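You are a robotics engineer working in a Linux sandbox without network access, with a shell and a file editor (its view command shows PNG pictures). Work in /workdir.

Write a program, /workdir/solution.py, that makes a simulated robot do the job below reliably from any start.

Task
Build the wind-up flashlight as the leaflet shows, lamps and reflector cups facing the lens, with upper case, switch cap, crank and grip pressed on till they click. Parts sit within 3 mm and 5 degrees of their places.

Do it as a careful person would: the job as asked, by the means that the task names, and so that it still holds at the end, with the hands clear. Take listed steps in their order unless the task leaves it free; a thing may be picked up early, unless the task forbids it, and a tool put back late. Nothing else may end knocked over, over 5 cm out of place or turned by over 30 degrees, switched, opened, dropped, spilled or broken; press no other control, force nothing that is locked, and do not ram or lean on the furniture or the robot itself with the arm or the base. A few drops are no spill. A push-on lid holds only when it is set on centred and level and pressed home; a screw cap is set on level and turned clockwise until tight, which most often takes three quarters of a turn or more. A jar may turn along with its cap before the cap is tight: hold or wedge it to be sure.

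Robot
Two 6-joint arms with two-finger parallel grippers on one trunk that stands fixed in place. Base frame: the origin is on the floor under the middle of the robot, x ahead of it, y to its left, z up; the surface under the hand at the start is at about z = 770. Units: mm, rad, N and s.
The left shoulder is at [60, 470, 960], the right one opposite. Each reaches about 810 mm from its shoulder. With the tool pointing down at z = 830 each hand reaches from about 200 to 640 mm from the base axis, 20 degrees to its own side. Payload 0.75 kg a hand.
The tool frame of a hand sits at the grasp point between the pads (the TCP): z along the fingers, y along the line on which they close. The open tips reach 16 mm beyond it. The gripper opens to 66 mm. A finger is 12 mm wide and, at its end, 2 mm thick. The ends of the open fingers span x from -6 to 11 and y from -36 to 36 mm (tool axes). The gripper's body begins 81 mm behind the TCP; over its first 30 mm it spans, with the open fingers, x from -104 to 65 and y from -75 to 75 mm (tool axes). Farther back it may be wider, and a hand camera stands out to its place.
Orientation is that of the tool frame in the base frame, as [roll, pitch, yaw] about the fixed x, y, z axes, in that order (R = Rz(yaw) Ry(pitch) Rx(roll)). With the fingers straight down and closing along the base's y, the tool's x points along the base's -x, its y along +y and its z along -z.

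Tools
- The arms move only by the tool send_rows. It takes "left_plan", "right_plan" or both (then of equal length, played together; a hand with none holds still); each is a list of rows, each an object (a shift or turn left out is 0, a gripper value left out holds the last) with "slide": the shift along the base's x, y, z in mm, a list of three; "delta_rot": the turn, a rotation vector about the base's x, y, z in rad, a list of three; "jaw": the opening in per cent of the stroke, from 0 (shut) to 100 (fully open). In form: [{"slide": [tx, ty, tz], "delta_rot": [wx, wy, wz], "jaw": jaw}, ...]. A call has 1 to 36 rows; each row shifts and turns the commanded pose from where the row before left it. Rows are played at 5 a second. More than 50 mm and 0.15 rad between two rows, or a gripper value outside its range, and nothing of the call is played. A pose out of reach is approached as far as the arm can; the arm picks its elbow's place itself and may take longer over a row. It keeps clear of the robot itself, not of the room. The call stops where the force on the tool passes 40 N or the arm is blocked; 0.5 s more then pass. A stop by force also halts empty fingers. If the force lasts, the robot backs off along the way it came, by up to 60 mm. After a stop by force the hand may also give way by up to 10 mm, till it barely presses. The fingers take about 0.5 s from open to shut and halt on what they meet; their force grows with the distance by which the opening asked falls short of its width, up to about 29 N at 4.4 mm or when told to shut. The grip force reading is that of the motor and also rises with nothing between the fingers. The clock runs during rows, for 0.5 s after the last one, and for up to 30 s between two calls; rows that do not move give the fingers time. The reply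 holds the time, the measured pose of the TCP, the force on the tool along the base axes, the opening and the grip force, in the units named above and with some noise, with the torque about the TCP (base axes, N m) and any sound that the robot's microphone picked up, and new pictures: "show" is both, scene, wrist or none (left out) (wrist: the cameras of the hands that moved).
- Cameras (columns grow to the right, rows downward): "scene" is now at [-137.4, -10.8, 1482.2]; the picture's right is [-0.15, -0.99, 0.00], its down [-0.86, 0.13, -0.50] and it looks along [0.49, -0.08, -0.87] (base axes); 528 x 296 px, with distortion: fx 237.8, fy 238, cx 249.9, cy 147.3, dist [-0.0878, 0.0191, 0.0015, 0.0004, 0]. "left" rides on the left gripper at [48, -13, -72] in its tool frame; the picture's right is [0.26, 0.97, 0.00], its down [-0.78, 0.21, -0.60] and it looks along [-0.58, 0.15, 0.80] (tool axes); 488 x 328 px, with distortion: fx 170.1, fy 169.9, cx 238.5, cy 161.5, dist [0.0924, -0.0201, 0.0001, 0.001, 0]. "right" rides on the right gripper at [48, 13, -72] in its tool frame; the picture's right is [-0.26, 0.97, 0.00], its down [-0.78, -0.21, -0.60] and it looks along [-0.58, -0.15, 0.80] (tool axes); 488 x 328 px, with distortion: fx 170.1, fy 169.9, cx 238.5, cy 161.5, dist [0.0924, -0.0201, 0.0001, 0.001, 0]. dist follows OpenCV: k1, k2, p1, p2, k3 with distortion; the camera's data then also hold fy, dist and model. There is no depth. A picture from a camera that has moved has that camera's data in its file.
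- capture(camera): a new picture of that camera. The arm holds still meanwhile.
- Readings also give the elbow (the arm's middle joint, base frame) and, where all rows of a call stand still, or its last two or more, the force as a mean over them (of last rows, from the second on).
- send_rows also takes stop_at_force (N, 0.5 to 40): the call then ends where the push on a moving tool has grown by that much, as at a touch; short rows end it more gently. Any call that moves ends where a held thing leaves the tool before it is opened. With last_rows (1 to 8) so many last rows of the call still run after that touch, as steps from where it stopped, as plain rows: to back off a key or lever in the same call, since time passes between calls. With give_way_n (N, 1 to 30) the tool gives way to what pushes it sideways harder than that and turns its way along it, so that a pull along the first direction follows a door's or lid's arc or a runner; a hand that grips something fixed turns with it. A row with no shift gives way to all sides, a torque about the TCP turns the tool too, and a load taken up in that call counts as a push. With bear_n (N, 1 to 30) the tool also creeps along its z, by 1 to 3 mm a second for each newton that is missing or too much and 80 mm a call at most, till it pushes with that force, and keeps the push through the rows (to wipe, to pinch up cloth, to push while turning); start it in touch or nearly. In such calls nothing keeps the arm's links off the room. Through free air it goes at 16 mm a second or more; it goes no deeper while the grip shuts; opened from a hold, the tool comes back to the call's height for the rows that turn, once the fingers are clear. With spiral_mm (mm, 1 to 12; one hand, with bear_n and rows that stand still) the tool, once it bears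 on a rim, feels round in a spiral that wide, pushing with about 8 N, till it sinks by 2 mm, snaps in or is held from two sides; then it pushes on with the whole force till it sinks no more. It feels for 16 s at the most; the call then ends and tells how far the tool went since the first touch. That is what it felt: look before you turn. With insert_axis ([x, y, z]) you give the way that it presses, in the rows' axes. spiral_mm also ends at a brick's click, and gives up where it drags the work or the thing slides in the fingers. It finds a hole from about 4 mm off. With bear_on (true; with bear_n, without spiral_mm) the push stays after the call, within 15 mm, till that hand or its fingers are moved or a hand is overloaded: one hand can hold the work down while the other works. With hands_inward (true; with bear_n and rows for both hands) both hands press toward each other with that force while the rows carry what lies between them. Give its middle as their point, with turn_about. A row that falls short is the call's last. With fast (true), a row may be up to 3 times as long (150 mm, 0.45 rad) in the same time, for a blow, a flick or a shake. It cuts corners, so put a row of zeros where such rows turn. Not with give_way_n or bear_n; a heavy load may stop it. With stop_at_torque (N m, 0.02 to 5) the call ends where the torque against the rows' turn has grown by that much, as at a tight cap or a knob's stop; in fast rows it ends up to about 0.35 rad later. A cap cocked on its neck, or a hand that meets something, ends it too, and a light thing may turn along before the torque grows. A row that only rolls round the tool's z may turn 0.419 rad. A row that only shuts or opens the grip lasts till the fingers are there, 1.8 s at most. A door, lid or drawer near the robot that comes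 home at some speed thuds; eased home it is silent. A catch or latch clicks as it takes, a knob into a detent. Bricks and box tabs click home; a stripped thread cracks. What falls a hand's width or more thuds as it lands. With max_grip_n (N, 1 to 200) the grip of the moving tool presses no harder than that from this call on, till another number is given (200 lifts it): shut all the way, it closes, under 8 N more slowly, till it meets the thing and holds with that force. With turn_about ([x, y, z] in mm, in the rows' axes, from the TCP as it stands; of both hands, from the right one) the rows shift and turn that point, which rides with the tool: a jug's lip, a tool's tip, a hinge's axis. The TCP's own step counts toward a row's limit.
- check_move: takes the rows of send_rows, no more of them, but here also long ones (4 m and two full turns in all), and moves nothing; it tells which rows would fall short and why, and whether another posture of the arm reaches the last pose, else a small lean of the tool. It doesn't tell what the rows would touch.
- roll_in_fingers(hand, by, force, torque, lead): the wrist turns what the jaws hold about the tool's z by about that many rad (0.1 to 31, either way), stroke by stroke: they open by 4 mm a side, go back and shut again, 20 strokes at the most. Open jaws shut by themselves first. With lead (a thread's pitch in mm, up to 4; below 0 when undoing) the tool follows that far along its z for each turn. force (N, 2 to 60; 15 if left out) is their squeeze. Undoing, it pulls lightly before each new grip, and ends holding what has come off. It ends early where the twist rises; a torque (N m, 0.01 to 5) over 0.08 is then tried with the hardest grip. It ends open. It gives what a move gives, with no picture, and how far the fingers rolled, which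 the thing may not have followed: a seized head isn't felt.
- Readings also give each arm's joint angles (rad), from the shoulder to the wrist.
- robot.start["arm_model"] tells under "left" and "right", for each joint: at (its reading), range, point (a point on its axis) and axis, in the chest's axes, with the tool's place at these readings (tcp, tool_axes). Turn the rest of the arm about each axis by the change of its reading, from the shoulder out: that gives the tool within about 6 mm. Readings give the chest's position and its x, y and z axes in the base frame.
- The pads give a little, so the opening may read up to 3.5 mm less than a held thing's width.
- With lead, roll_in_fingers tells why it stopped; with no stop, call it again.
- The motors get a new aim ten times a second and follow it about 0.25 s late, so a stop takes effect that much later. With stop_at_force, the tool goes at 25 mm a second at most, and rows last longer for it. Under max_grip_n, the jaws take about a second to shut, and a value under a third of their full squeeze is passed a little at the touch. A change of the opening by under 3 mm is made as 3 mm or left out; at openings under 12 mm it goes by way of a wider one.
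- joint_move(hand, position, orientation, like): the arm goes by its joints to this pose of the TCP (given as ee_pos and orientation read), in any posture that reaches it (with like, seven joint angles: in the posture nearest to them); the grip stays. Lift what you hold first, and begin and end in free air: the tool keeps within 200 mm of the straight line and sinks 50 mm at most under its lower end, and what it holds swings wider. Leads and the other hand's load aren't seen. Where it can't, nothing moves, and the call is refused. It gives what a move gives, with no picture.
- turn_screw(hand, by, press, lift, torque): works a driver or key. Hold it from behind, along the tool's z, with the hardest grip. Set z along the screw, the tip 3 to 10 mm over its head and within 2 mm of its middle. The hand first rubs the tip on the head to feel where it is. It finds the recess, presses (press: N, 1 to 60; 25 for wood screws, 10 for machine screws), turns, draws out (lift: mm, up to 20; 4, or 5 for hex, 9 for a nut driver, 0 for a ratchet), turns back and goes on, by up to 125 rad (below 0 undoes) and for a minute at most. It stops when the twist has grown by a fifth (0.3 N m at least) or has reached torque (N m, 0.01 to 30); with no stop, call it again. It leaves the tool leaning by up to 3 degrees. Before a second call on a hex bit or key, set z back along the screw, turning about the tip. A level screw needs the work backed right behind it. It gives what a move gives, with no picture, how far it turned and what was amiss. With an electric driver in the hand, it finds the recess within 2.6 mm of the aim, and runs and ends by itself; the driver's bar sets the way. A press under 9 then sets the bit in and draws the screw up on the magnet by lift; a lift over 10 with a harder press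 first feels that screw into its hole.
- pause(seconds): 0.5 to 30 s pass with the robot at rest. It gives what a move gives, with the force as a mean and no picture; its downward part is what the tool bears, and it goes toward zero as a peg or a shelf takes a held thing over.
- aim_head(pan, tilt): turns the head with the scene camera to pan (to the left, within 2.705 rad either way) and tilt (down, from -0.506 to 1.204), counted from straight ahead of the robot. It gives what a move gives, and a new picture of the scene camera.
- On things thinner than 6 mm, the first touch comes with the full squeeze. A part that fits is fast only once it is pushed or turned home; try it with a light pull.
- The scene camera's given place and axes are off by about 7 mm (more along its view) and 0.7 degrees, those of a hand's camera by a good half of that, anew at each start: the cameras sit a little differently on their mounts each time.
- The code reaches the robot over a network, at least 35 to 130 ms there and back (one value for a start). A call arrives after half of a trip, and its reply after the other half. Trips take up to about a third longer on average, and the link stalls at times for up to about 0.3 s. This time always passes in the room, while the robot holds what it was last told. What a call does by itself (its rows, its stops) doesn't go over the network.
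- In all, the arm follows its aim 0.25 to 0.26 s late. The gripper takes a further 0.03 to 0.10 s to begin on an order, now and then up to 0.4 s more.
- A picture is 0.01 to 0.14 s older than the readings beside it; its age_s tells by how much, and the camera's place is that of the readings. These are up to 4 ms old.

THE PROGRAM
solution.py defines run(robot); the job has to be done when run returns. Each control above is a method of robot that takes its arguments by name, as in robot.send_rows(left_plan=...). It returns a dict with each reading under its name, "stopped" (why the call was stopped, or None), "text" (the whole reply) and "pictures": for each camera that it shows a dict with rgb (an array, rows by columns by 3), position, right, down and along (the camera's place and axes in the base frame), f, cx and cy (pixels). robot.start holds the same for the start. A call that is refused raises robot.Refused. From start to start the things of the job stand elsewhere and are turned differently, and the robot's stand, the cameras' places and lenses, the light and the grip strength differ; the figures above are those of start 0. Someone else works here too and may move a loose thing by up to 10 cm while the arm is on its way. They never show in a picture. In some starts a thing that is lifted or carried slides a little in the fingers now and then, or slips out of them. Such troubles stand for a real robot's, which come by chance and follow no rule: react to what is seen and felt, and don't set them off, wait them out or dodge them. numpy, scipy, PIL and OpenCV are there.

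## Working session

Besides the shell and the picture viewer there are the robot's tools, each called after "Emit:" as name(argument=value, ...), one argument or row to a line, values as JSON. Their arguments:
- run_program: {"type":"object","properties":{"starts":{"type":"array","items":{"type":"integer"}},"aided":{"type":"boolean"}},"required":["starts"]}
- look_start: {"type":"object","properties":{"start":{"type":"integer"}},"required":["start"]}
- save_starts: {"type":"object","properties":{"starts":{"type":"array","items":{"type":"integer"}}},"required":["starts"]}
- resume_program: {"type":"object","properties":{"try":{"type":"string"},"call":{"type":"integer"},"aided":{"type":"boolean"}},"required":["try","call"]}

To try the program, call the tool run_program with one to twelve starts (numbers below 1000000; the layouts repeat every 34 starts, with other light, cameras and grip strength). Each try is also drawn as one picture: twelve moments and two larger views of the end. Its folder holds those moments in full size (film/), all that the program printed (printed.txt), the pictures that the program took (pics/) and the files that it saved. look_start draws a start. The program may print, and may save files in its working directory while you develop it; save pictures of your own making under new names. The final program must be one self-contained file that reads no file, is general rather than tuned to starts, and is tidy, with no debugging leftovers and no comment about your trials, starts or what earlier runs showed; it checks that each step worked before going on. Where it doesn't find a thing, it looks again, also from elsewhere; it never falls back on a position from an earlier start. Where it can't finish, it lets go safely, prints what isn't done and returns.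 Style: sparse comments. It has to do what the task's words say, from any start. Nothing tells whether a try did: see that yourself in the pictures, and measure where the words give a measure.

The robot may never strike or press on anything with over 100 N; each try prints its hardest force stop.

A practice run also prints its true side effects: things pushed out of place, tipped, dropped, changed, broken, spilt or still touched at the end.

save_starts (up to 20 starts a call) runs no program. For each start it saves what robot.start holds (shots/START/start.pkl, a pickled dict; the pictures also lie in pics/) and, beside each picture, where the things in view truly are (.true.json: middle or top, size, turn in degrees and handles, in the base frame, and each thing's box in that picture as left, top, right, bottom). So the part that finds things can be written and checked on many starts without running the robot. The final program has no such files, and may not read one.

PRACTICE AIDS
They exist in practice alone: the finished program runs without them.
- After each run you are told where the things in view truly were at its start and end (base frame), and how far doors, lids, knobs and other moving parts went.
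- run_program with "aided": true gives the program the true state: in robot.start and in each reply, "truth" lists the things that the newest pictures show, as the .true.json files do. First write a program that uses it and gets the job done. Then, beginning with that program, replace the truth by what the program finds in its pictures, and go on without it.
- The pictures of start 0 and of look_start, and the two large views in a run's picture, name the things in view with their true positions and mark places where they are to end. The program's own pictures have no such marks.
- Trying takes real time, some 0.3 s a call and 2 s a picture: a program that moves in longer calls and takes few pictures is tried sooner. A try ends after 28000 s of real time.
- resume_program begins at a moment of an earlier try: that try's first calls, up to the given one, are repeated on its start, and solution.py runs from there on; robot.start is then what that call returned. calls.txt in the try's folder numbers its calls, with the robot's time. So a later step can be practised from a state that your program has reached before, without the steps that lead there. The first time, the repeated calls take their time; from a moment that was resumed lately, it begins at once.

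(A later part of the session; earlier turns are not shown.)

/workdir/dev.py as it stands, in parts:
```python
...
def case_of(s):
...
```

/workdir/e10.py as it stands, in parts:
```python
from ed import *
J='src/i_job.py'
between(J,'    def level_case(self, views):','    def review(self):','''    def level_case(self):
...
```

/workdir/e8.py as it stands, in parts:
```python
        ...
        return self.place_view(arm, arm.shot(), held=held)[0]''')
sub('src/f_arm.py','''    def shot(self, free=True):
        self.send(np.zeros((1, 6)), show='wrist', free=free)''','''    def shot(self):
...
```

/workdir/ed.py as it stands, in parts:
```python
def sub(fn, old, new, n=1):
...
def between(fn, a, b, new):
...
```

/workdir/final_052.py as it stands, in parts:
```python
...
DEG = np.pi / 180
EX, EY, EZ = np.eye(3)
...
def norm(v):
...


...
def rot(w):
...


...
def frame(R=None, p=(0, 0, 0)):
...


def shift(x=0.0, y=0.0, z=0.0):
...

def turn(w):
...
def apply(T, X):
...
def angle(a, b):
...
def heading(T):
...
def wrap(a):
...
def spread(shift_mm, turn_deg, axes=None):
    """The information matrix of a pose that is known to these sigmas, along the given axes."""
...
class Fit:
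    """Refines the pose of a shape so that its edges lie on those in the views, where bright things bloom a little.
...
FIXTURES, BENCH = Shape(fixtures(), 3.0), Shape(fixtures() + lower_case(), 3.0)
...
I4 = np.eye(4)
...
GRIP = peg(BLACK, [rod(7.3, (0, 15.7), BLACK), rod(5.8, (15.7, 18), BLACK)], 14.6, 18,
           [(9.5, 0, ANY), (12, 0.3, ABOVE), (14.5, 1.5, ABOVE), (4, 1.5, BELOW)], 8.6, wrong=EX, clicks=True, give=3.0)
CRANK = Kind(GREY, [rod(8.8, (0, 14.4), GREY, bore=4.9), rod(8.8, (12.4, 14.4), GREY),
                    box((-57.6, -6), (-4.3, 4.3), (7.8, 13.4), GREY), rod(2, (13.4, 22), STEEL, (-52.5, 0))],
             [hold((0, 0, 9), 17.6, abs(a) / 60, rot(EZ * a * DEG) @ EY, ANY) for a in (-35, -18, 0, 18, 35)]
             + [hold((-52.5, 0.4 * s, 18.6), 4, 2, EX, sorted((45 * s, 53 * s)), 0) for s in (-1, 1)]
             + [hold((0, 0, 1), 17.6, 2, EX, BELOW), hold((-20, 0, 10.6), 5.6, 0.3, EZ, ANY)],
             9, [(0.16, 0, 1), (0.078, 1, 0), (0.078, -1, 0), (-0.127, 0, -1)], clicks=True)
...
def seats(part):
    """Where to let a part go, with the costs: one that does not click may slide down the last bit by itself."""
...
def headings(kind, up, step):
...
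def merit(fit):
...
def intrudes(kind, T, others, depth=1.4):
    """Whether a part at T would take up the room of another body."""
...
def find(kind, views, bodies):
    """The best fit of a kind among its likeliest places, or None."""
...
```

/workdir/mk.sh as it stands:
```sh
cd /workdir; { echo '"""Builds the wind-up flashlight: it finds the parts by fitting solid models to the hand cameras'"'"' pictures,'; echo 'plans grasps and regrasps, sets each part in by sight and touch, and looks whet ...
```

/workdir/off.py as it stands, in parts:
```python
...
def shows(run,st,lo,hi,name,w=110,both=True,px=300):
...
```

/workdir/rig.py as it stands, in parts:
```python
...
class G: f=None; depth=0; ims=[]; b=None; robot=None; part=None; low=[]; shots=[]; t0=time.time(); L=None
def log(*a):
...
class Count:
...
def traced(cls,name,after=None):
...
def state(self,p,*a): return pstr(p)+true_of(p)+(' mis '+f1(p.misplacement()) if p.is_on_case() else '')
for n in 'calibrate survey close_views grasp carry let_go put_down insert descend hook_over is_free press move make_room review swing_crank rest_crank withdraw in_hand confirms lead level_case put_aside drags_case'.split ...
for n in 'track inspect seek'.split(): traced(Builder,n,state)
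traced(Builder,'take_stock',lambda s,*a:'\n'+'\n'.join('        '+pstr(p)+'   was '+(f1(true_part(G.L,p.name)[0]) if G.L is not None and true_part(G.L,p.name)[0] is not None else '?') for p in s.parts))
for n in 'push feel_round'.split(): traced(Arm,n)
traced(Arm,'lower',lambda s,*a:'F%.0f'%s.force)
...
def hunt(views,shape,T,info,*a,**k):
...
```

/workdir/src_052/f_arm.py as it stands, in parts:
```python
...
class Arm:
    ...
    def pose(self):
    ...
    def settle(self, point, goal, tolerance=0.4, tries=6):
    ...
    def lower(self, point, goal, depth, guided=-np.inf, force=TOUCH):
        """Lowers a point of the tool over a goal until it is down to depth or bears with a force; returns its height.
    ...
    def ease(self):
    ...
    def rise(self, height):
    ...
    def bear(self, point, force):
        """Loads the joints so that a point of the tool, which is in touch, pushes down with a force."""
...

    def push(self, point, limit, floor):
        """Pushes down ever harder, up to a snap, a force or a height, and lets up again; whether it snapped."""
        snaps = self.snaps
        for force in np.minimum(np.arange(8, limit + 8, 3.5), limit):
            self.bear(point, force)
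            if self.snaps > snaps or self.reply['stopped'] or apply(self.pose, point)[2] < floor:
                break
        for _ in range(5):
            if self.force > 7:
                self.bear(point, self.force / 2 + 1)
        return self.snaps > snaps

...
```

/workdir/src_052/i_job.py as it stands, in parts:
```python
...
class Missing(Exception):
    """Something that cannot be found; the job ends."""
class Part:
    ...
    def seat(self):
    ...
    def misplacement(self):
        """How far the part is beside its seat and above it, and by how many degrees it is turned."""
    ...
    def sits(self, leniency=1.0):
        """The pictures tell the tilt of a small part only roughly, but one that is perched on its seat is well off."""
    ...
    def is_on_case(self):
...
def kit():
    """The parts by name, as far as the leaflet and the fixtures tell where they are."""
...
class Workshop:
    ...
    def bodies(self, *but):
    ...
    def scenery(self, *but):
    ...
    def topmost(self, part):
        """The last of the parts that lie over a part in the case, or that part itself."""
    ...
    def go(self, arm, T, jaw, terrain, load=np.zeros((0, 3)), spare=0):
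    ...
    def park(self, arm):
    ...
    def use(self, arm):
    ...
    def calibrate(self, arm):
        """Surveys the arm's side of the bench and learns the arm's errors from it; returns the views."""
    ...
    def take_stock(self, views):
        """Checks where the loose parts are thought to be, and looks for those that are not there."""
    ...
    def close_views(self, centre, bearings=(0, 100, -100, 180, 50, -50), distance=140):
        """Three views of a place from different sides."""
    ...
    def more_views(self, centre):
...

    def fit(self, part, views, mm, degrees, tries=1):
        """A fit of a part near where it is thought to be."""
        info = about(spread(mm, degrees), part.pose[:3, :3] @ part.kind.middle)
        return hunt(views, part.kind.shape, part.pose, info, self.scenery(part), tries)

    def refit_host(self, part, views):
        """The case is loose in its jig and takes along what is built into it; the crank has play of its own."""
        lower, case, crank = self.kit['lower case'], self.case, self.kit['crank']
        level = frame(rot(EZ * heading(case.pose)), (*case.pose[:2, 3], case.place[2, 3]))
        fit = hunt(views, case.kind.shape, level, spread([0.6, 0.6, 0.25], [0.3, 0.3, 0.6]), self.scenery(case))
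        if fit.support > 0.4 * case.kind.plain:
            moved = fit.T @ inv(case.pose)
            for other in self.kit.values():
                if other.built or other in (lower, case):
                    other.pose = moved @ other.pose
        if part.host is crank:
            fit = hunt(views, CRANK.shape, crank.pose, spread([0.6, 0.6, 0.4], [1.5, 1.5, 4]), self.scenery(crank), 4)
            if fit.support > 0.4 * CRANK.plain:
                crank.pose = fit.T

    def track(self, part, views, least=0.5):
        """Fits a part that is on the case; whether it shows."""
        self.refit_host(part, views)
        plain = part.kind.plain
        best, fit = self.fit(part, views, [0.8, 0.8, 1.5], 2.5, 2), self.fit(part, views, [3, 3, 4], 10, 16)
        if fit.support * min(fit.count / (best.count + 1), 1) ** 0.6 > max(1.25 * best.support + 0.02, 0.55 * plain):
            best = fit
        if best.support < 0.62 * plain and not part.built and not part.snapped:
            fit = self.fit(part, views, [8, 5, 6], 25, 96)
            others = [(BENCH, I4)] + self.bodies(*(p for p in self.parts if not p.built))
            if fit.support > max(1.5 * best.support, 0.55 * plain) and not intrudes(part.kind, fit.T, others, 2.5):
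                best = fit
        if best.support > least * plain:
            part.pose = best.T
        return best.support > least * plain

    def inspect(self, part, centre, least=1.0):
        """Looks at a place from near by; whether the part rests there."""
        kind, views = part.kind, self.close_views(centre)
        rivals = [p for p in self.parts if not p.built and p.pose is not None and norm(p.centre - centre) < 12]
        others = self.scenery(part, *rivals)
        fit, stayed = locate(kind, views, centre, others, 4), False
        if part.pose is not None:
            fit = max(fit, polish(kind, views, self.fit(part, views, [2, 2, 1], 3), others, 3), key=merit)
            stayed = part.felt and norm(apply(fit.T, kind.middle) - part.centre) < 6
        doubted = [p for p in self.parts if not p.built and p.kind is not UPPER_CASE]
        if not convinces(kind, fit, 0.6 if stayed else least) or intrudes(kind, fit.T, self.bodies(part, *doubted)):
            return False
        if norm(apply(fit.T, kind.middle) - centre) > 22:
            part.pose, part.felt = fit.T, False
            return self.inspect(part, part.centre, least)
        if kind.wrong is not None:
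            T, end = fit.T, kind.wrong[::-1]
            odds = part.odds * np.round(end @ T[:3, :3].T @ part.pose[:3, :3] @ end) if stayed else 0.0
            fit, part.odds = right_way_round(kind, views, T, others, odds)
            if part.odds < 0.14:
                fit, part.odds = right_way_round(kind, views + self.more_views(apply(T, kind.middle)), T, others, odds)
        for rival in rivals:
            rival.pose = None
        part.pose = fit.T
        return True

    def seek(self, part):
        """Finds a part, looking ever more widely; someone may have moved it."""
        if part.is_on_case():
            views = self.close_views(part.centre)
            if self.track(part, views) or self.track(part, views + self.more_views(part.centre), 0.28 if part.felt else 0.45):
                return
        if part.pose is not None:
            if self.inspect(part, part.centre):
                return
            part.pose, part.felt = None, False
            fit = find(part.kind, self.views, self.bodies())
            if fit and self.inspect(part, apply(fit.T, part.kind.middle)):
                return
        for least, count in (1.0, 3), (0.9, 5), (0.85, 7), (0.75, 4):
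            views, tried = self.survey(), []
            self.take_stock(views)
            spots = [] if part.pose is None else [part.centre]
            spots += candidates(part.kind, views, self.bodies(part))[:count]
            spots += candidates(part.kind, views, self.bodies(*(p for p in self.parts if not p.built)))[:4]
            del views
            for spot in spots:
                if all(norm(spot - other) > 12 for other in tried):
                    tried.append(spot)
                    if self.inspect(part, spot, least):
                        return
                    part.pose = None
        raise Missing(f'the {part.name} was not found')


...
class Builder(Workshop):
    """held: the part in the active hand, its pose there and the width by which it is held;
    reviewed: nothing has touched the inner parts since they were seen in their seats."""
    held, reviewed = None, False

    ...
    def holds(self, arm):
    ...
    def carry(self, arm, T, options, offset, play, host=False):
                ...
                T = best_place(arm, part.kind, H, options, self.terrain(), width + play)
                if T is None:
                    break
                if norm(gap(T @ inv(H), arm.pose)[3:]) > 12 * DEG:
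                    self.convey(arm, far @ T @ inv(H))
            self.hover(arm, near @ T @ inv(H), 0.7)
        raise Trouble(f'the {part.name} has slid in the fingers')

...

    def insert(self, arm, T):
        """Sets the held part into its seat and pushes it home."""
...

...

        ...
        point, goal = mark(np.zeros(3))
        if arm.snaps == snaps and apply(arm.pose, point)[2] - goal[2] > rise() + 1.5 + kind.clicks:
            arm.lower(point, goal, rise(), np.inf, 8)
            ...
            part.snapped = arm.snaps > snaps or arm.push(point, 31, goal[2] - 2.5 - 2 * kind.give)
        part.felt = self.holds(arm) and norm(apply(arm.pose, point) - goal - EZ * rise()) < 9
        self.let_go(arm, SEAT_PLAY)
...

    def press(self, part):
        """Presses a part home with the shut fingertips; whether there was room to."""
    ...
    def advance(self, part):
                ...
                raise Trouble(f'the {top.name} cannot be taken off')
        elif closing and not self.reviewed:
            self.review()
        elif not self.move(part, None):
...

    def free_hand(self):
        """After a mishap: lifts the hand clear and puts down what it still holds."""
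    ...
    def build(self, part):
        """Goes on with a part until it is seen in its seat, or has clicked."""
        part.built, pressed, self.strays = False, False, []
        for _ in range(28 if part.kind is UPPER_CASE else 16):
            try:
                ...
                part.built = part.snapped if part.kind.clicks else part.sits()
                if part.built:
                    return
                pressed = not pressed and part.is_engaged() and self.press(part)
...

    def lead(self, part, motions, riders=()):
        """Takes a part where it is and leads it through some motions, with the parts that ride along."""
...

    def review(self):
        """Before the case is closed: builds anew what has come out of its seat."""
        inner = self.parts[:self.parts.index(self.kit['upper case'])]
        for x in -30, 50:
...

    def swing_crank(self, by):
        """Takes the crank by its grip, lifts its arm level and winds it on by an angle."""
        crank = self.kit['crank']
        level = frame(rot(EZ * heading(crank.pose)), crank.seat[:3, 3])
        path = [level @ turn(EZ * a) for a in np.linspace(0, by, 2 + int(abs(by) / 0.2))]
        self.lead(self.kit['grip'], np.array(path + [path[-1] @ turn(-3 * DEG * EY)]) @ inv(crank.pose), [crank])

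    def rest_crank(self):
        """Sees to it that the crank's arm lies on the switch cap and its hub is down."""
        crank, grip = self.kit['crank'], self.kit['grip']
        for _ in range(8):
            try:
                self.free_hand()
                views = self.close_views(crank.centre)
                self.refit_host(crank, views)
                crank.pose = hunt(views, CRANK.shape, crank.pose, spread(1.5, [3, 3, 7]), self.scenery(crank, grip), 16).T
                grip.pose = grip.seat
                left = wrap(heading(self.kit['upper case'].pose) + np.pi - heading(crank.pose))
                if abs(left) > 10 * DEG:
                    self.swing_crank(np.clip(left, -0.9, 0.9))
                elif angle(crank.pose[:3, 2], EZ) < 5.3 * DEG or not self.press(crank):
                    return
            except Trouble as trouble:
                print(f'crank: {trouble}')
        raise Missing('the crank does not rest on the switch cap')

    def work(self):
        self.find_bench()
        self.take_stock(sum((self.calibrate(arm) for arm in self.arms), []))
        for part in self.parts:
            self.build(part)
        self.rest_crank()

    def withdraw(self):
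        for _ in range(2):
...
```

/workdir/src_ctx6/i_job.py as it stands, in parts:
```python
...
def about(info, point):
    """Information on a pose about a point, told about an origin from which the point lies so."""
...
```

```bash
cd /workdir && cat > e1.py <<'E'
from ed import *
J='src/i_job.py'
between('src/f_arm.py','    def push(self','        for _ in range(5):\n            if self.force > 7','''    def push(self, point, limit, floor):
        """Pushes down ever harder, up to a snap, a force, a height or a slip aside, and lets up; whether it snapped."""
        snaps, start = self.snaps, apply(self.pose, point)
        for force in np.minimum(np.arange(8, limit + 8, 3.5), limit):
            self.bear(point, force)
            here = apply(self.pose, point)
            if self.snaps > snaps or self.reply['stopped'] or here[2] < floor or norm((here - start)[:2]) > 5.5:
                break
''')
between(J,'    def fit(self, part','    def refit_host','''    def fit(self, part, views, mm, degrees, tries=1, T=None):
        """A fit of a part near the pose T, or near where it is thought to be."""
        T = part.pose if T is None else T
        return hunt(views, part.kind.shape, T, about(spread(mm, degrees), T[:3, :3] @ part.kind.middle), self.scenery(part), tries)

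    def find_crank(self, views):
        """The crank turns on its shaft at a touch, so it is looked for all the way round."""
        crank = self.kit['crank']
        info, others = spread(1.5, [3, 3, 7]), self.scenery(crank, self.kit['grip'])
        around = [frame(rot(EZ * a * DEG), crank.seat[:3, 3]) @ turn(-5 * DEG * EY) for a in range(0, 360, 8)]
        stayed = hunt(views, CRANK.shape, crank.pose, info, others, 16)
        swung = max((Fit(views, CRANK.shape, T, info, others) for T in around), key=merit)
        fit = swung if merit(swung) > 1.15 * merit(stayed) else stayed
        if fit.support > 0.4 * CRANK.plain:
            crank.pose = fit.T

''')
sub(J,'''        if part.host is crank:
            fit = hunt(''','''        if part.host is crank and len(views) > 1:
            self.find_crank(views)
        elif part.host is crank:
            fit = hunt(''')
between(J,'    def track(self','    def inspect(','''    def astray(self, part, views):
        """Likely fits of a part that lies anyhow on the case; a round one may have fallen over."""
        kind, others = part.kind, [(BENCH, I4)] + self.bodies(*(p for p in self.parts if not p.built))
        fits = [(self.fit(part, views, [8, 5, 6], 25, 96), 0.55)]
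        for R in headings(kind, EX, np.pi / 4) * kind.spins:
            fits.append((self.fit(part, views, [8, 6, 3], 15, 24, frame(R, part.centre - R @ kind.middle)), 0.9))
        return [fit for fit, least in fits if fit.support > least * kind.plain and not intrudes(kind, fit.T, others, 2.5)]

    def track(self, part, views, least=0.5):
        """Fits a part that is on the case; whether it shows."""
        self.refit_host(part, views)
        plain, best = part.kind.plain, self.fit(part, views, [0.8, 0.8, 1.5], 2.5, 2)
        for T in [part.pose] + [part.seat] * int(part.misplacement()[0] > 4):
            fit = self.fit(part, views, [3, 3, 4], 10, 16, T)
            if fit.support * min(fit.count / (best.count + 1), 1) ** 0.6 > max(1.25 * best.support + 0.02, 0.55 * plain):
                best = fit
        if best.support < 0.62 * plain and not part.built and not part.snapped:
            best = max([fit for fit in self.astray(part, views) if fit.support > 1.5 * best.support], key=merit, default=best)
        if best.support > least * plain:
            part.pose = best.T
        return best.support > least * plain

''')
between(J,'    def seek(self','        for least, count in (1.0','''    def seek(self, part):
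        """Finds a part, looking ever more widely, as someone may have moved it; False if other parts hide it."""
        if part.is_on_case():
            views = self.close_views(part.centre)
            if self.track(part, views) or self.track(part, views + self.more_views(part.centre), 0.28 if part.felt else 0.45):
                return True
            if self.topmost(part) is not part:
                return False
        if part.pose is not None:
            if self.inspect(part, part.centre):
                return True
            part.pose, part.felt = None, False
            fit = find(part.kind, self.views, self.bodies())
            if fit and self.inspect(part, apply(fit.T, part.kind.middle)):
                return True
''')
sub(J,'''                    if self.inspect(part, spot, least):
                        return
''','''                    if self.inspect(part, spot, least):
                        return True
''')
sub(J,'''    reviewed: nothing has touched the inner parts since they were seen in their seats."""''','''    reviewed: nothing has been set in since the parts before it were looked over."""''')
sub(J,'''    def insert(self, arm, T):''','''    def push_grip(self, arm, point, seat):
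        """Leads the crank by the grip to the middle of the cap, off which it tends to slide, and pushes; whether it snapped."""
        snaps, middle = arm.snaps, self.kit['crank'].seat[1, 3]
        for _ in range(3):
            arm.ease()
            here = apply(arm.pose, point)
            if abs(here[1] - middle) > 13:
                break
            with suppress(Trouble):
                arm.settle(point, np.array([here[0], middle, here[2] + 0.5]), 1.0, 4)
            arm.lower(point, np.array([here[0], middle, seat]), -GRIP.give - 1, force=7)
            if arm.snaps > snaps or arm.push(point, 31, seat - 2.5 - 2 * GRIP.give):
                break
        return arm.snaps > snaps

    def insert(self, arm, T):''')
between(J,"        if arm.snaps == snaps and apply(arm.pose, point)[2] - goal[2] > rise()","        part.felt = self.holds(arm) and norm",'''        if arm.snaps > snaps:
            part.snapped = kind.clicks
        elif kind is GRIP:
            part.snapped = self.push_grip(arm, point, goal[2])
            swing = (apply(arm.pose, point) - goal) * EY
            T, goal = shift(*swing) @ T, goal + swing
        else:
            if apply(arm.pose, point)[2] - goal[2] > rise() + 1.5 + kind.clicks:
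                arm.lower(point, goal, rise(), np.inf, 8)
            part.snapped = kind.clicks and (arm.snaps > snaps or arm.push(point, 31, goal[2] - 2.5))
''')
sub(J,'''        elif closing and not self.reviewed:
            self.review()''','''        elif (closing or part is self.kit['small gear']) and not self.reviewed:
            self.review(part)''')
between(J,"        for _ in range(28 if","                if part.built:\n                    return",'''        for _ in range(28 if part.kind.clicks else 16):
            try:
                self.free_hand()
                if part.snapped:
                    self.track(part, self.close_views(part.centre))
                    part.built = True
                elif part.kind is GRIP and not self.crank_is_home():
                    continue
                else:
                    part.built = self.seek(part) and not part.kind.clicks and part.sits()
''')
sub(J,'''    def review(self):
        """Before the case is closed: builds anew what has come out of its seat."""
        inner = self.parts[:self.parts.index(self.kit['upper case'])]''','''    def review(self, cover):
        """Before a part covers the earlier ones: builds anew what has come out of its seat."""
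        inner = self.parts[:self.parts.index(cover)]''')
between(J,'    def swing_crank(','    def work(self)','''    def swing_crank(self, by):
        """Takes the crank, by its grip if that is fast, lifts its arm level and winds it on by an angle."""
        crank, grip = self.kit['crank'], self.kit['grip']
        level = frame(rot(EZ * heading(crank.pose)), crank.seat[:3, 3])
        path = [level @ turn(EZ * a) for a in np.linspace(0, by, 2 + int(abs(by) / 0.2))]
        motions = np.array(path + [path[-1] @ turn(-3 * DEG * EY)]) @ inv(crank.pose)
        self.lead(grip if grip.snapped else crank, motions, [crank])

    def crank_is_home(self):
        """Whether the crank's arm lies on the switch cap; if not, it is swung toward it."""
        crank, grip = self.kit['crank'], self.kit['grip']
        if not self.reviewed:
            self.refit_host(grip, self.close_views(crank.centre))
        if grip.snapped:
            grip.pose = grip.seat
        left = wrap(heading(self.kit['upper case'].pose) + np.pi - heading(crank.pose))
        self.reviewed = abs(left) < 9 * DEG
        if not self.reviewed:
            self.swing_crank(np.clip(left, -0.9, 0.9))
        return self.reviewed

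    def rest_crank(self):
        """Sees to it that the crank's arm lies on the switch cap and its hub is down."""
        crank = self.kit['crank']
        for _ in range(8):
            try:
                self.free_hand()
                if self.crank_is_home() and (angle(crank.pose[:3, 2], EZ) < 5.3 * DEG or not self.press(crank)):
                    return
            except Trouble as trouble:
                print(f'crank: {trouble}')
        raise Missing('the crank does not rest on the switch cap')

''')
sub(J,'''        if T is None:
            return False
        self.use(arm)
        self.go(arm, shift(z=22)''','''        if T is None:
            return False
        self.reviewed = False
        self.use(arm)
        self.go(arm, shift(z=22)''')
sub(J,"nothing has been set in since the parts before it were looked over","nothing has been set in or pressed since the mounted parts were looked over")
sub('rig.py',"drags_case'.split()","drags_case push_grip crank_is_home astray'.split()")
sub('rig.py',"for n in 'push feel_round'","traced(Builder,'find_crank',lambda s,*a:state(s,s.kit['crank']))\nfor n in 'push feel_round'")
E
python e1.py && sh mk.sh && cp final_052.py solution.py; sed -n 1,42p rig.py; grep -n "class Count" -A0 rig.py; head -20 off.py
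```

```text
unused ['run'] []
long []
import os; os.environ['OMP_NUM_THREADS']='1'; os.environ['OPENBLAS_NUM_THREADS']='1'
import dev, functools, traceback, resource
from dev import *
cv2.setNumThreads(1)
class G: f=None; depth=0; ims=[]; b=None; robot=None; part=None; low=[]; shots=[]; t0=time.time(); L=None
def log(*a):
    if G.f is None: G.f=open('log.txt','a')
    print('%4d '%(G.robot.n if G.robot else 0)+' '*G.depth+' '.join(str(x) for x in a),file=G.f,flush=True)
def f1(v,d=1): return ','.join('%.*f'%(d,x) for x in np.ravel(v))
def pstr(p):
    if p.pose is None: return p.name+'@None'
    return '%s@%s t%.0f'%(p.name,f1(p.centre),angle(p.pose[:3,2],EZ)/DEG)
class Count:
    def __init__(s,r,n=0):
        s.r=r; s.n=n; s.start=r.start; s.Refused=r.Refused; s.truth={}
        if n: s.start={**r.start,'pictures':pickle.load(open('/workdir/shots/0/start.pkl','rb'))['pictures']}
    def __getattr__(s,k):
        f=getattr(s.r,k)
        def g(*a,**kw):
            s.n+=1; r=f(*a,**kw)
            pickle.dump((s.n,k,kw,{x:y for x,y in r.items() if x not in('pictures','truth','text')},'out of reach' in r['text']),open('sends.pkl','ab'))
            if r.get('truth') and r.get('pictures'):
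                s.truth={}
                for t in r['truth']: s.truth.setdefault(t['name'],[]).append(t)
            return r
        return g
def true_of(p):
    l=G.robot.truth.get(TNAME.get(p.name),[])
    if not l or G.L is None: return ''
    B=inv(case_of(G.L)); ref=p.centre if p.pose is not None else np.zeros(3)
    t=min(l,key=lambda t:norm(apply(B,t['centre'])-ref))
    return ' TRUE %s t%s y%s'%(f1(apply(B,t['centre'])),t.get('tilt'),t.get('yaw'))
def show(v):
    if isinstance(v,Part): return pstr(v)
    if isinstance(v,Arm): return v.name
    if isinstance(v,np.ndarray) and v.shape==(4,4): return 'T(%s l%.0f)'%(f1(v[:3,3]),min(angle(v[:3,2],EZ),angle(v[:3,2],-EZ))/DEG)
    if isinstance(v,np.ndarray) and v.size<=6: return f1(v)
    if isinstance(v,(bool,np.bool_)): return str(v)
    if isinstance(v,(float,int)): return '%.2f'%v
    if isinstance(v,Fit): return 'fit(%.2f n%d %s)'%(v.support,v.count,show(v.T))
    if v is None: return '-'
    return '.'
13:class Count:
from rig import *
class R0:
    start=pickle.load(open('/workdir/shots/0/start.pkl','rb')); Refused=KeyError; n=0; truth={}
G.robot=R0; G.f=open('/dev/null','w')
def at(run,state,n=None):
    run=run.replace('_','_start'); b=Builder(R0); load(b,pickle.load(open('/workdir/runs/%s/%s.pkl'%(run,state),'rb')))
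    b.V={e['n']:e for e in views_of(run)}
    if n:
        for p,(T,bu) in zip(b.kit.values(),b.V[min(k for k in b.V if k>=n)]['parts']): p.pose,p.built=T,bu
    return b
def shows(run,st,lo,hi,name,w=110,both=True,px=300):
    ims=[]; b=at(run,st)
    for n in [n for n in b.V if lo<=n<=hi]:
        e=b.V[n]; v=view_from(e); p=b.kit[name]; T=e['parts'][list(b.kit).index(name)][0]
        if e['held']: T=e['pose']@inv(e['mount'])@e['held'][1]
        if T is None: T=p.seat
        for sh in ([],[(p.kind.shape,T)])[:1+both]:
            ims.append(overlay(v,sh,v.see(apply(T,p.kind.middle)),(w,w),px/w,str(n),gamma=.8))
    return ims
```

```bash
cd /workdir && cat > e2.py <<'E'
from ed import *
J='src/i_job.py'
sub(J,"        for T in [part.pose] + [part.seat] * int(part.misplacement()[0] > 4):","        for T in [part.pose, part.seat] if part.kind is GRIP and part.host.built else [part.pose]:")
sub(J,'''        if part.host is crank and len(views) > 1:
            self.find_crank(views)
        elif part.host is crank:
''','''        if part.host is not crank or not crank.built:
            return
        if len(views) > 1:
            self.find_crank(views)
        else:
''')
E
python e2.py && sh mk.sh && cat >> rig.py <<'E'
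def cold(robot,L,n,on_case=None,upto=None):
    """Goes on from a moment of a try that has no saved state; the first n parts count as built."""
    G.robot=Count(robot); G.L=L
    G.robot.start=G.robot.send_rows(left_plan=[{}],right_plan=[{}],show='both')
    b=Builder(G.robot)
    try:
        for p in b.parts[:n]: p.pose=p.seat; p.built=True; p.snapped=p.kind.clicks
        if on_case: b.parts[n].pose=b.parts[n].seat
        for a in b.arms: a.calibration.room=inv(case_of(L))
        for a in b.arms: b.park(a)
        b.take_stock(sum((b.calibrate(a) for a in b.arms),[]))
        if on_case: b.parts[n].pose=b.parts[n].seat
        for p in b.parts[n:upto]: b.build(p)
        if upto is None: b.rest_crank()
    except Exception: log(traceback.format_exc()); print(traceback.format_exc()[-600:])
    b.withdraw()
    print(' '.join(G.summary),'calls',G.robot.n,'real %.0f cpu %.0f'%(time.time()-G.t0,time.process_time()))
E
cat > solution.py <<'E'
import sys; sys.path.insert(0,'/workdir'); import rig
def run(robot): rig.cold(robot,304%34,3,upto=4)
E
python -c "import rig"
```

```text
unused ['run'] []
long []
```

Emit:
resume_program(
  try="053_start304",
  call=189,
  aided=true,
)

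```text
start 304: the program ran to its end; ended at 1867 s after 444 calls; force stops 0; side effects: none; picture: runs/057_start304/film.png
truly, at the start (base frame, mm): dynamo middle [406.0, 202.0, 791.0], turned -67.0 degrees; storage cell middle [353.0, 129.0, 789.0], turned 84.0 degrees; storage cell middle [557.0, 223.0, 789.0], turned -65.0 degrees; small gear middle [494.0, 151.0, 788.0], turned 164.0 degrees; middle gear middle [580.0, -109.0, 782.0], turned 90.0 degrees; drive gear middle [421.0, 91.0, 792.0], turned 93.0 degrees; lamp board middle [520.0, -165.0, 794.0], turned -90.0 degrees; triple reflector middle [585.0, -148.0, 791.0], turned -89.0 degrees; front lens middle [520.0, -225.0, 794.0], turned -90.0 degrees; upper case middle [404.0, -64.0, 792.0], turned 93.0 degrees; switch cap middle [414.0, -336.0, 774.0], turned -16.0 degrees; winding crank middle [575.0, -284.0, 782.0], turned -81.0 degrees; crank grip middle [469.0, -329.0, 777.0], turned -112.0 degrees; assembly board middle [460.0, -30.0, 779.0], turned -90.0 degrees; lower case middle [520.0, -30.0, 796.0], turned -90.0 degrees; new white battery middle [362.0, 380.0, 798.0], turned 147.0 degrees
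truly, at the end (base frame, mm): dynamo middle [519.0, 23.0, 795.0], turned 29.0 degrees; storage cell middle [532.0, -66.0, 794.0], turned 37.0 degrees; storage cell middle [504.0, -63.0, 793.0], turned -34.0 degrees; small gear middle [494.0, 151.0, 788.0], turned 164.0 degrees; drive gear middle [421.0, 91.0, 792.0], turned 93.0 degrees; lamp board middle [520.0, -165.0, 794.0], turned -90.0 degrees; triple reflector middle [585.0, -148.0, 791.0], turned -90.0 degrees; front lens middle [520.0, -225.0, 794.0], turned -90.0 degrees; upper case middle [404.0, -64.0, 792.0], turned 93.0 degrees; switch cap middle [414.0, -336.0, 774.0], turned -16.0 degrees; winding crank middle [575.0, -284.0, 782.0], turned -82.0 degrees; crank grip middle [469.0, -329.0, 777.0], turned -112.0 degrees; battery stand middle [380.0, 425.0, 781.0], turned -90.0 degrees; untested alkaline battery middle [642.0, -406.0, 779.0], turned 17.0 degrees; test battery box middle [642.0, -380.0, 791.0], turned -95.0 degrees; untested alkaline battery middle [650.0, -345.0, 779.0], turned -3.0 degrees
truly, parts that move: test key slides from 0 (shut) to 2 (open) mm: -0 at the start, -0 to -0 on the way, -0 at the end; grey torch zoom head slides from 0 (shut) to 14 (open) mm: 0 at the start, 0 to 0 on the way, 0 at the end
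rkdir/rig.py", line 127, in build
    _build(self,part); log('==== DONE',state(self,part)); G.part=outer or part; G.summary.append('%s:%d'%(part.name.replace(' ','')[:4],G.robot.n-n))
    ~~~~~~^^^^^^^^^^^
  File "/workdir/src/i_job.py", line 715, in build
    part.built = self.seek(part) and not part.kind.clicks and part.sits()
                 ~~~~~~~~~^^^^^^
  File "/workdir/rig.py", line 48, in g
    try: r=f(self,*a,**k)
           ~^^^^^^^^^^^^^
  File "/workdir/src/i_job.py", line 345, in seek
    raise Missing(f'the {part.name} was not found')
dev.Missing: the first cell was not found

 calls 444 real 1144 cpu 166
```

```bash
cd /workdir; awk '/> review/{g=1} g' runs/057_start304/log.txt | grep -v "  \. \|place_view\|view " | sed 's/  */ /g' | cut -c1-150 | head -70
```

```text
 51 > close_views -30.0,0.0,20.0
 57 > level_case
 57 ~ level_case lower case sup 0.26/0.15 n2106 d -0.7,-0.1,0.0,0.0,0.0,-0.1 at -0.7,-0.1,16.6 t0.1 
 57 > track dynamo@-52.0,0.0,15.5 t0 .
 57 ~ refit_host lower case sup 0.26/0.15 n2125 d -0.6,-0.1,0.0,0.0,0.0,-0.0 at -0.6,-0.1,16.6 t0.0 
 57 ~ track dynamo sup 0.21/0.21 n260 d -0.0,0.1,-0.2,-0.3,0.1,0.0 at -52.7,-0.0,15.4 t0.4 
 57 ~ track dynamo sup 0.22/0.21 n255 d -0.2,0.3,-0.3,-2.2,-0.4,0.0 at -52.9,0.2,15.2 t2.2 
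 57 < track True dynamo@-52.7,-0.0,15.4 t0 TRUE -53.0,-1.0,16.0 t0 y29.0 mis 0.1,-0.2,0.4
 57 > close_views 50.0,0.0,20.0
 63 > level_case
 63 ~ level_case lower case sup 0.29/0.15 n1512 d -0.4,-0.2,-0.3,1.0,0.1,-0.1 at -0.4,-0.2,16.3 t1.0 
 63 > track first cell@33.4,15.0,14.0 t0 .
 63 ~ refit_host lower case sup 0.27/0.15 n1636 d 0.2,-0.1,-0.0,0.0,0.0,-0.1 at -0.5,-0.2,16.5 t0.1 
 63 ~ track first cell sup 0.03/0.15 n111 d -0.0,-0.0,-0.1,0.1,-0.0,-0.0 at 33.6,14.9,13.9 t0.1 
 63 ~ track first cell sup 0.07/0.15 n111 d 0.0,-2.1,-1.1,4.1,0.4,-0.0 at 33.7,12.8,12.9 t4.1 
 63 < track False first cell@33.7,14.9,14.0 t0 TRUE 36.0,12.0,15.0 t68 y37.0 mis 0.0,0.0,0.0
 63 > track second cell@33.6,-15.5,13.9 t0 .
 63 ~ refit_host lower case sup 0.27/0.15 n1639 d 0.0,-0.0,-0.0,0.0,0.0,-0.0 at -0.4,-0.2,16.5 t0.0 
 63 ~ track first cell sup 0.15/0.15 n104 d -0.2,0.2,-0.2,-0.3,-0.3,0.0 at 33.4,-15.3,13.7 t0.4 
 63 ~ track first cell sup 0.17/0.15 n102 d -0.5,0.4,-0.6,-0.7,0.1,0.0 at 33.1,-15.1,13.4 t0.6 
 63 < track True second cell@33.4,-15.3,13.7 t0 TRUE 33.0,-16.0,14.0 t0 y-34.0 mis 0.3,-0.2,0.4
 63 SAVED s1 63
 63 ==== BUILD first cell robot time 616 real 212 cpu 59 MB 338
 63 > seek first cell@33.7,14.9,14.0 t0
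 63 > close_views 33.7,14.9,14.0
 69 > track first cell@33.7,14.9,14.0 t0 .
 69 ~ refit_host lower case sup 0.28/0.15 n1892 d -0.0,-0.2,-0.1,0.1,0.1,0.0 at -0.5,-0.3,16.4 t0.1 
 69 ~ track first cell sup 0.04/0.15 n107 d 0.0,-0.0,-0.1,0.0,0.0,-0.0 at 33.7,14.9,13.9 t0.1 TRUE 36.0,12.0,15.0 t68 y37.0
 69 ~ track first cell sup 0.05/0.15 n94 d 0.0,-1.2,-0.8,1.8,-0.0,-0.0 at 33.7,13.7,13.2 t1.9 TRUE 36.0,12.0,15.0 t68 y37.0
 69 > astray first cell@33.7,14.9,14.0 t0 .
 69 ~ astray first cell sup 0.07/0.15 n121 d 3.4,-0.7,-0.0,6.0,0.9,0.5 at 37.1,14.2,14.0 t6.1 TRUE 36.0,12.0,15.0 t68 y37.0
 69 ~ astray first cell sup 0.07/0.15 n160 d 2.5,-0.6,-0.5,-0.3,5.4,-9.0 at 36.1,14.3,13.5 t84.7 TRUE 36.0,12.0,15.0 t68 y37.0
 69 ~ astray first cell sup 0.06/0.15 n159 d 8.4,-0.6,0.3,0.8,-1.0,2.8 at 42.0,14.3,14.2 t91.3 TRUE 36.0,12.0,15.0 t68 y37.0
 69 ~ astray first cell sup 0.06/0.15 n171 d -1.1,-0.9,0.1,2.0,0.0,0.6 at 32.6,14.0,14.1 t92.0 TRUE 36.0,12.0,15.0 t68 y37.0
 69 ~ astray first cell sup 0.04/0.15 n151 d -5.1,-7.3,-0.5,-0.2,-0.5,0.0 at 28.6,7.6,13.5 t89.5 TRUE 36.0,12.0,15.0 t68 y37.0
 69 ~ astray first cell sup 0.07/0.15 n160 d 2.3,-1.1,-0.3,0.0,1.3,-4.3 at 35.9,13.8,13.7 t91.3 TRUE 36.0,12.0,15.0 t68 y37.0
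 69 ~ astray first cell sup 0.07/0.15 n159 d 8.5,-0.5,0.3,0.9,-0.7,2.4 at 42.1,14.4,14.2 t88.8 TRUE 36.0,12.0,15.0 t68 y37.0
 69 ~ astray first cell sup 0.07/0.15 n172 d -0.9,-0.8,0.0,2.2,-0.0,0.4 at 32.8,14.1,14.0 t87.8 TRUE 36.0,12.0,15.0 t68 y37.0
 69 ~ astray first cell sup 0.09/0.15 n160 d 2.6,-0.8,-0.5,-2.3,-2.7,5.8 at 36.3,14.1,13.5 t93.5 TRUE 36.0,12.0,15.0 t68 y37.0
 69 < track False first cell@33.7,14.9,14.0 t0 TRUE 36.0,12.0,15.0 t68 y37.0 mis 0.1,0.1,0.0
 69 > close_views 33.7,14.9,14.0 . 112.00
 74 > track first cell@33.7,14.9,14.0 t0 . 0.45
 74 ~ refit_host lower case sup 0.29/0.15 n3072 d 0.1,0.1,-0.1,0.1,0.2,0.0 at -0.4,-0.3,16.4 t0.2 
 74 ~ track first cell sup 0.05/0.15 n175 d -0.1,-0.1,-0.1,0.1,-0.1,-0.0 at 33.5,14.8,13.8 t0.2 TRUE 36.0,12.0,15.0 t68 y37.0
 74 ~ track first cell sup 0.06/0.15 n171 d -0.6,-0.8,-0.1,1.3,-1.2,0.0 at 33.1,14.1,13.9 t1.8 TRUE 36.0,12.0,15.0 t68 y37.0
 74 > astray first cell@33.7,14.9,14.0 t0 .
 74 ~ astray first cell sup 0.08/0.15 n205 d 2.5,-1.3,0.5,3.0,4.9,0.0 at 36.2,13.6,14.4 t5.8 TRUE 36.0,12.0,15.0 t68 y37.0
 74 ~ astray first cell sup 0.07/0.15 n299 d 2.3,-1.3,-0.3,0.1,7.4,-4.8 at 35.9,13.6,13.7 t82.6 TRUE 36.0,12.0,15.0 t68 y37.0
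 74 ~ astray first cell sup 0.04/0.15 n190 d -3.3,-28.4,0.2,4.8,-9.7,-0.7 at 30.3,-13.5,14.1 t100.3 TRUE 36.0,12.0,15.0 t68 y37.0
 74 ~ astray first cell sup 0.06/0.15 n291 d -1.1,-1.0,0.2,2.0,0.1,0.0 at 32.6,13.9,14.2 t92.0 TRUE 36.0,12.0,15.0 t68 y37.0
 74 ~ astray first cell sup 0.12/0.15 n281 d 3.1,-1.4,-0.2,-7.8,-7.6,5.8 at 36.7,13.5,13.7 t79.2 TRUE 36.0,12.0,15.0 t68 y37.0
 74 ~ astray first cell sup 0.07/0.15 n285 d 2.3,-1.5,-0.2,0.1,3.3,-6.2 at 35.9,13.4,13.8 t93.3 TRUE 36.0,12.0,15.0 t68 y37.0
 74 ~ astray first cell sup 0.04/0.15 n287 d 7.0,-9.5,-0.1,2.7,-1.9,-2.3 at 40.7,5.4,13.8 t86.8 TRUE 36.0,12.0,15.0 t68 y37.0
 74 ~ astray first cell sup 0.05/0.15 n292 d -1.0,-7.1,0.5,2.5,0.0,1.4 at 32.6,7.8,14.5 t87.5 TRUE 36.0,12.0,15.0 t68 y37.0
 74 ~ astray first cell sup 0.12/0.15 n288 d 3.0,-1.4,-0.0,-8.7,-8.8,6.0 at 36.7,13.5,13.9 t102.3 TRUE 36.0,12.0,15.0 t68 y37.0
 74 < track False first cell@33.7,14.9,14.0 t0 TRUE 36.0,12.0,15.0 t68 y37.0 mis 0.1,0.2,0.2
 74 > inspect first cell@33.7,14.9,14.0 t0 33.7,14.9,14.0
 74 > close_views 33.7,14.9,14.0
 81 ~ locate first cell sup 0.06/0.15 n110 at 36.1,17.7,7.5 t90 
 81 ~ inspect first cell sup 0.05/0.15 n108 d 0.0,-0.1,-0.0,0.1,0.0,-0.0 at 33.7,14.8,13.9 t0.1 TRUE 36.0,12.0,15.0 t68 y37.0
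 81 < inspect False first cell@33.7,14.9,14.0 t0 TRUE 36.0,12.0,15.0 t68 y37.0 mis 0.1,0.2,0.2
 81 ~ locate first cell sup 0.04/0.15 n76 at 89.0,-90.0,10.5 t0 
 81 ~ locate first cell sup 0.02/0.15 n132 at -15.6,-74.9,7.5 t90 
 81 ~ locate first cell sup 0.05/0.15 n133 at 199.3,56.4,3.0 t93 
 81 ~ find first cell none 
 81 > survey
 119 > take_stock .
 119 ~ take_stock upper case sup 0.44/0.18 n870 d 0.3,0.1,-0.5,-0.7,-0.1,-0.0 at 34.7,-116.0,13.0 t0.3 
 119 ~ take_stock drive gear sup 0.23/0.15 n334 d -0.3,0.1,0.1,0.2,0.9,0.0 at -121.0,-99.0,12.9 t0.7 
 119 ~ take_stock middle gear sup 0.27/0.15 n199 d 0.6,0.3,-0.2,-0.7,0.2,-0.1 at 79.2,60.2,3.0 t20.1 
```

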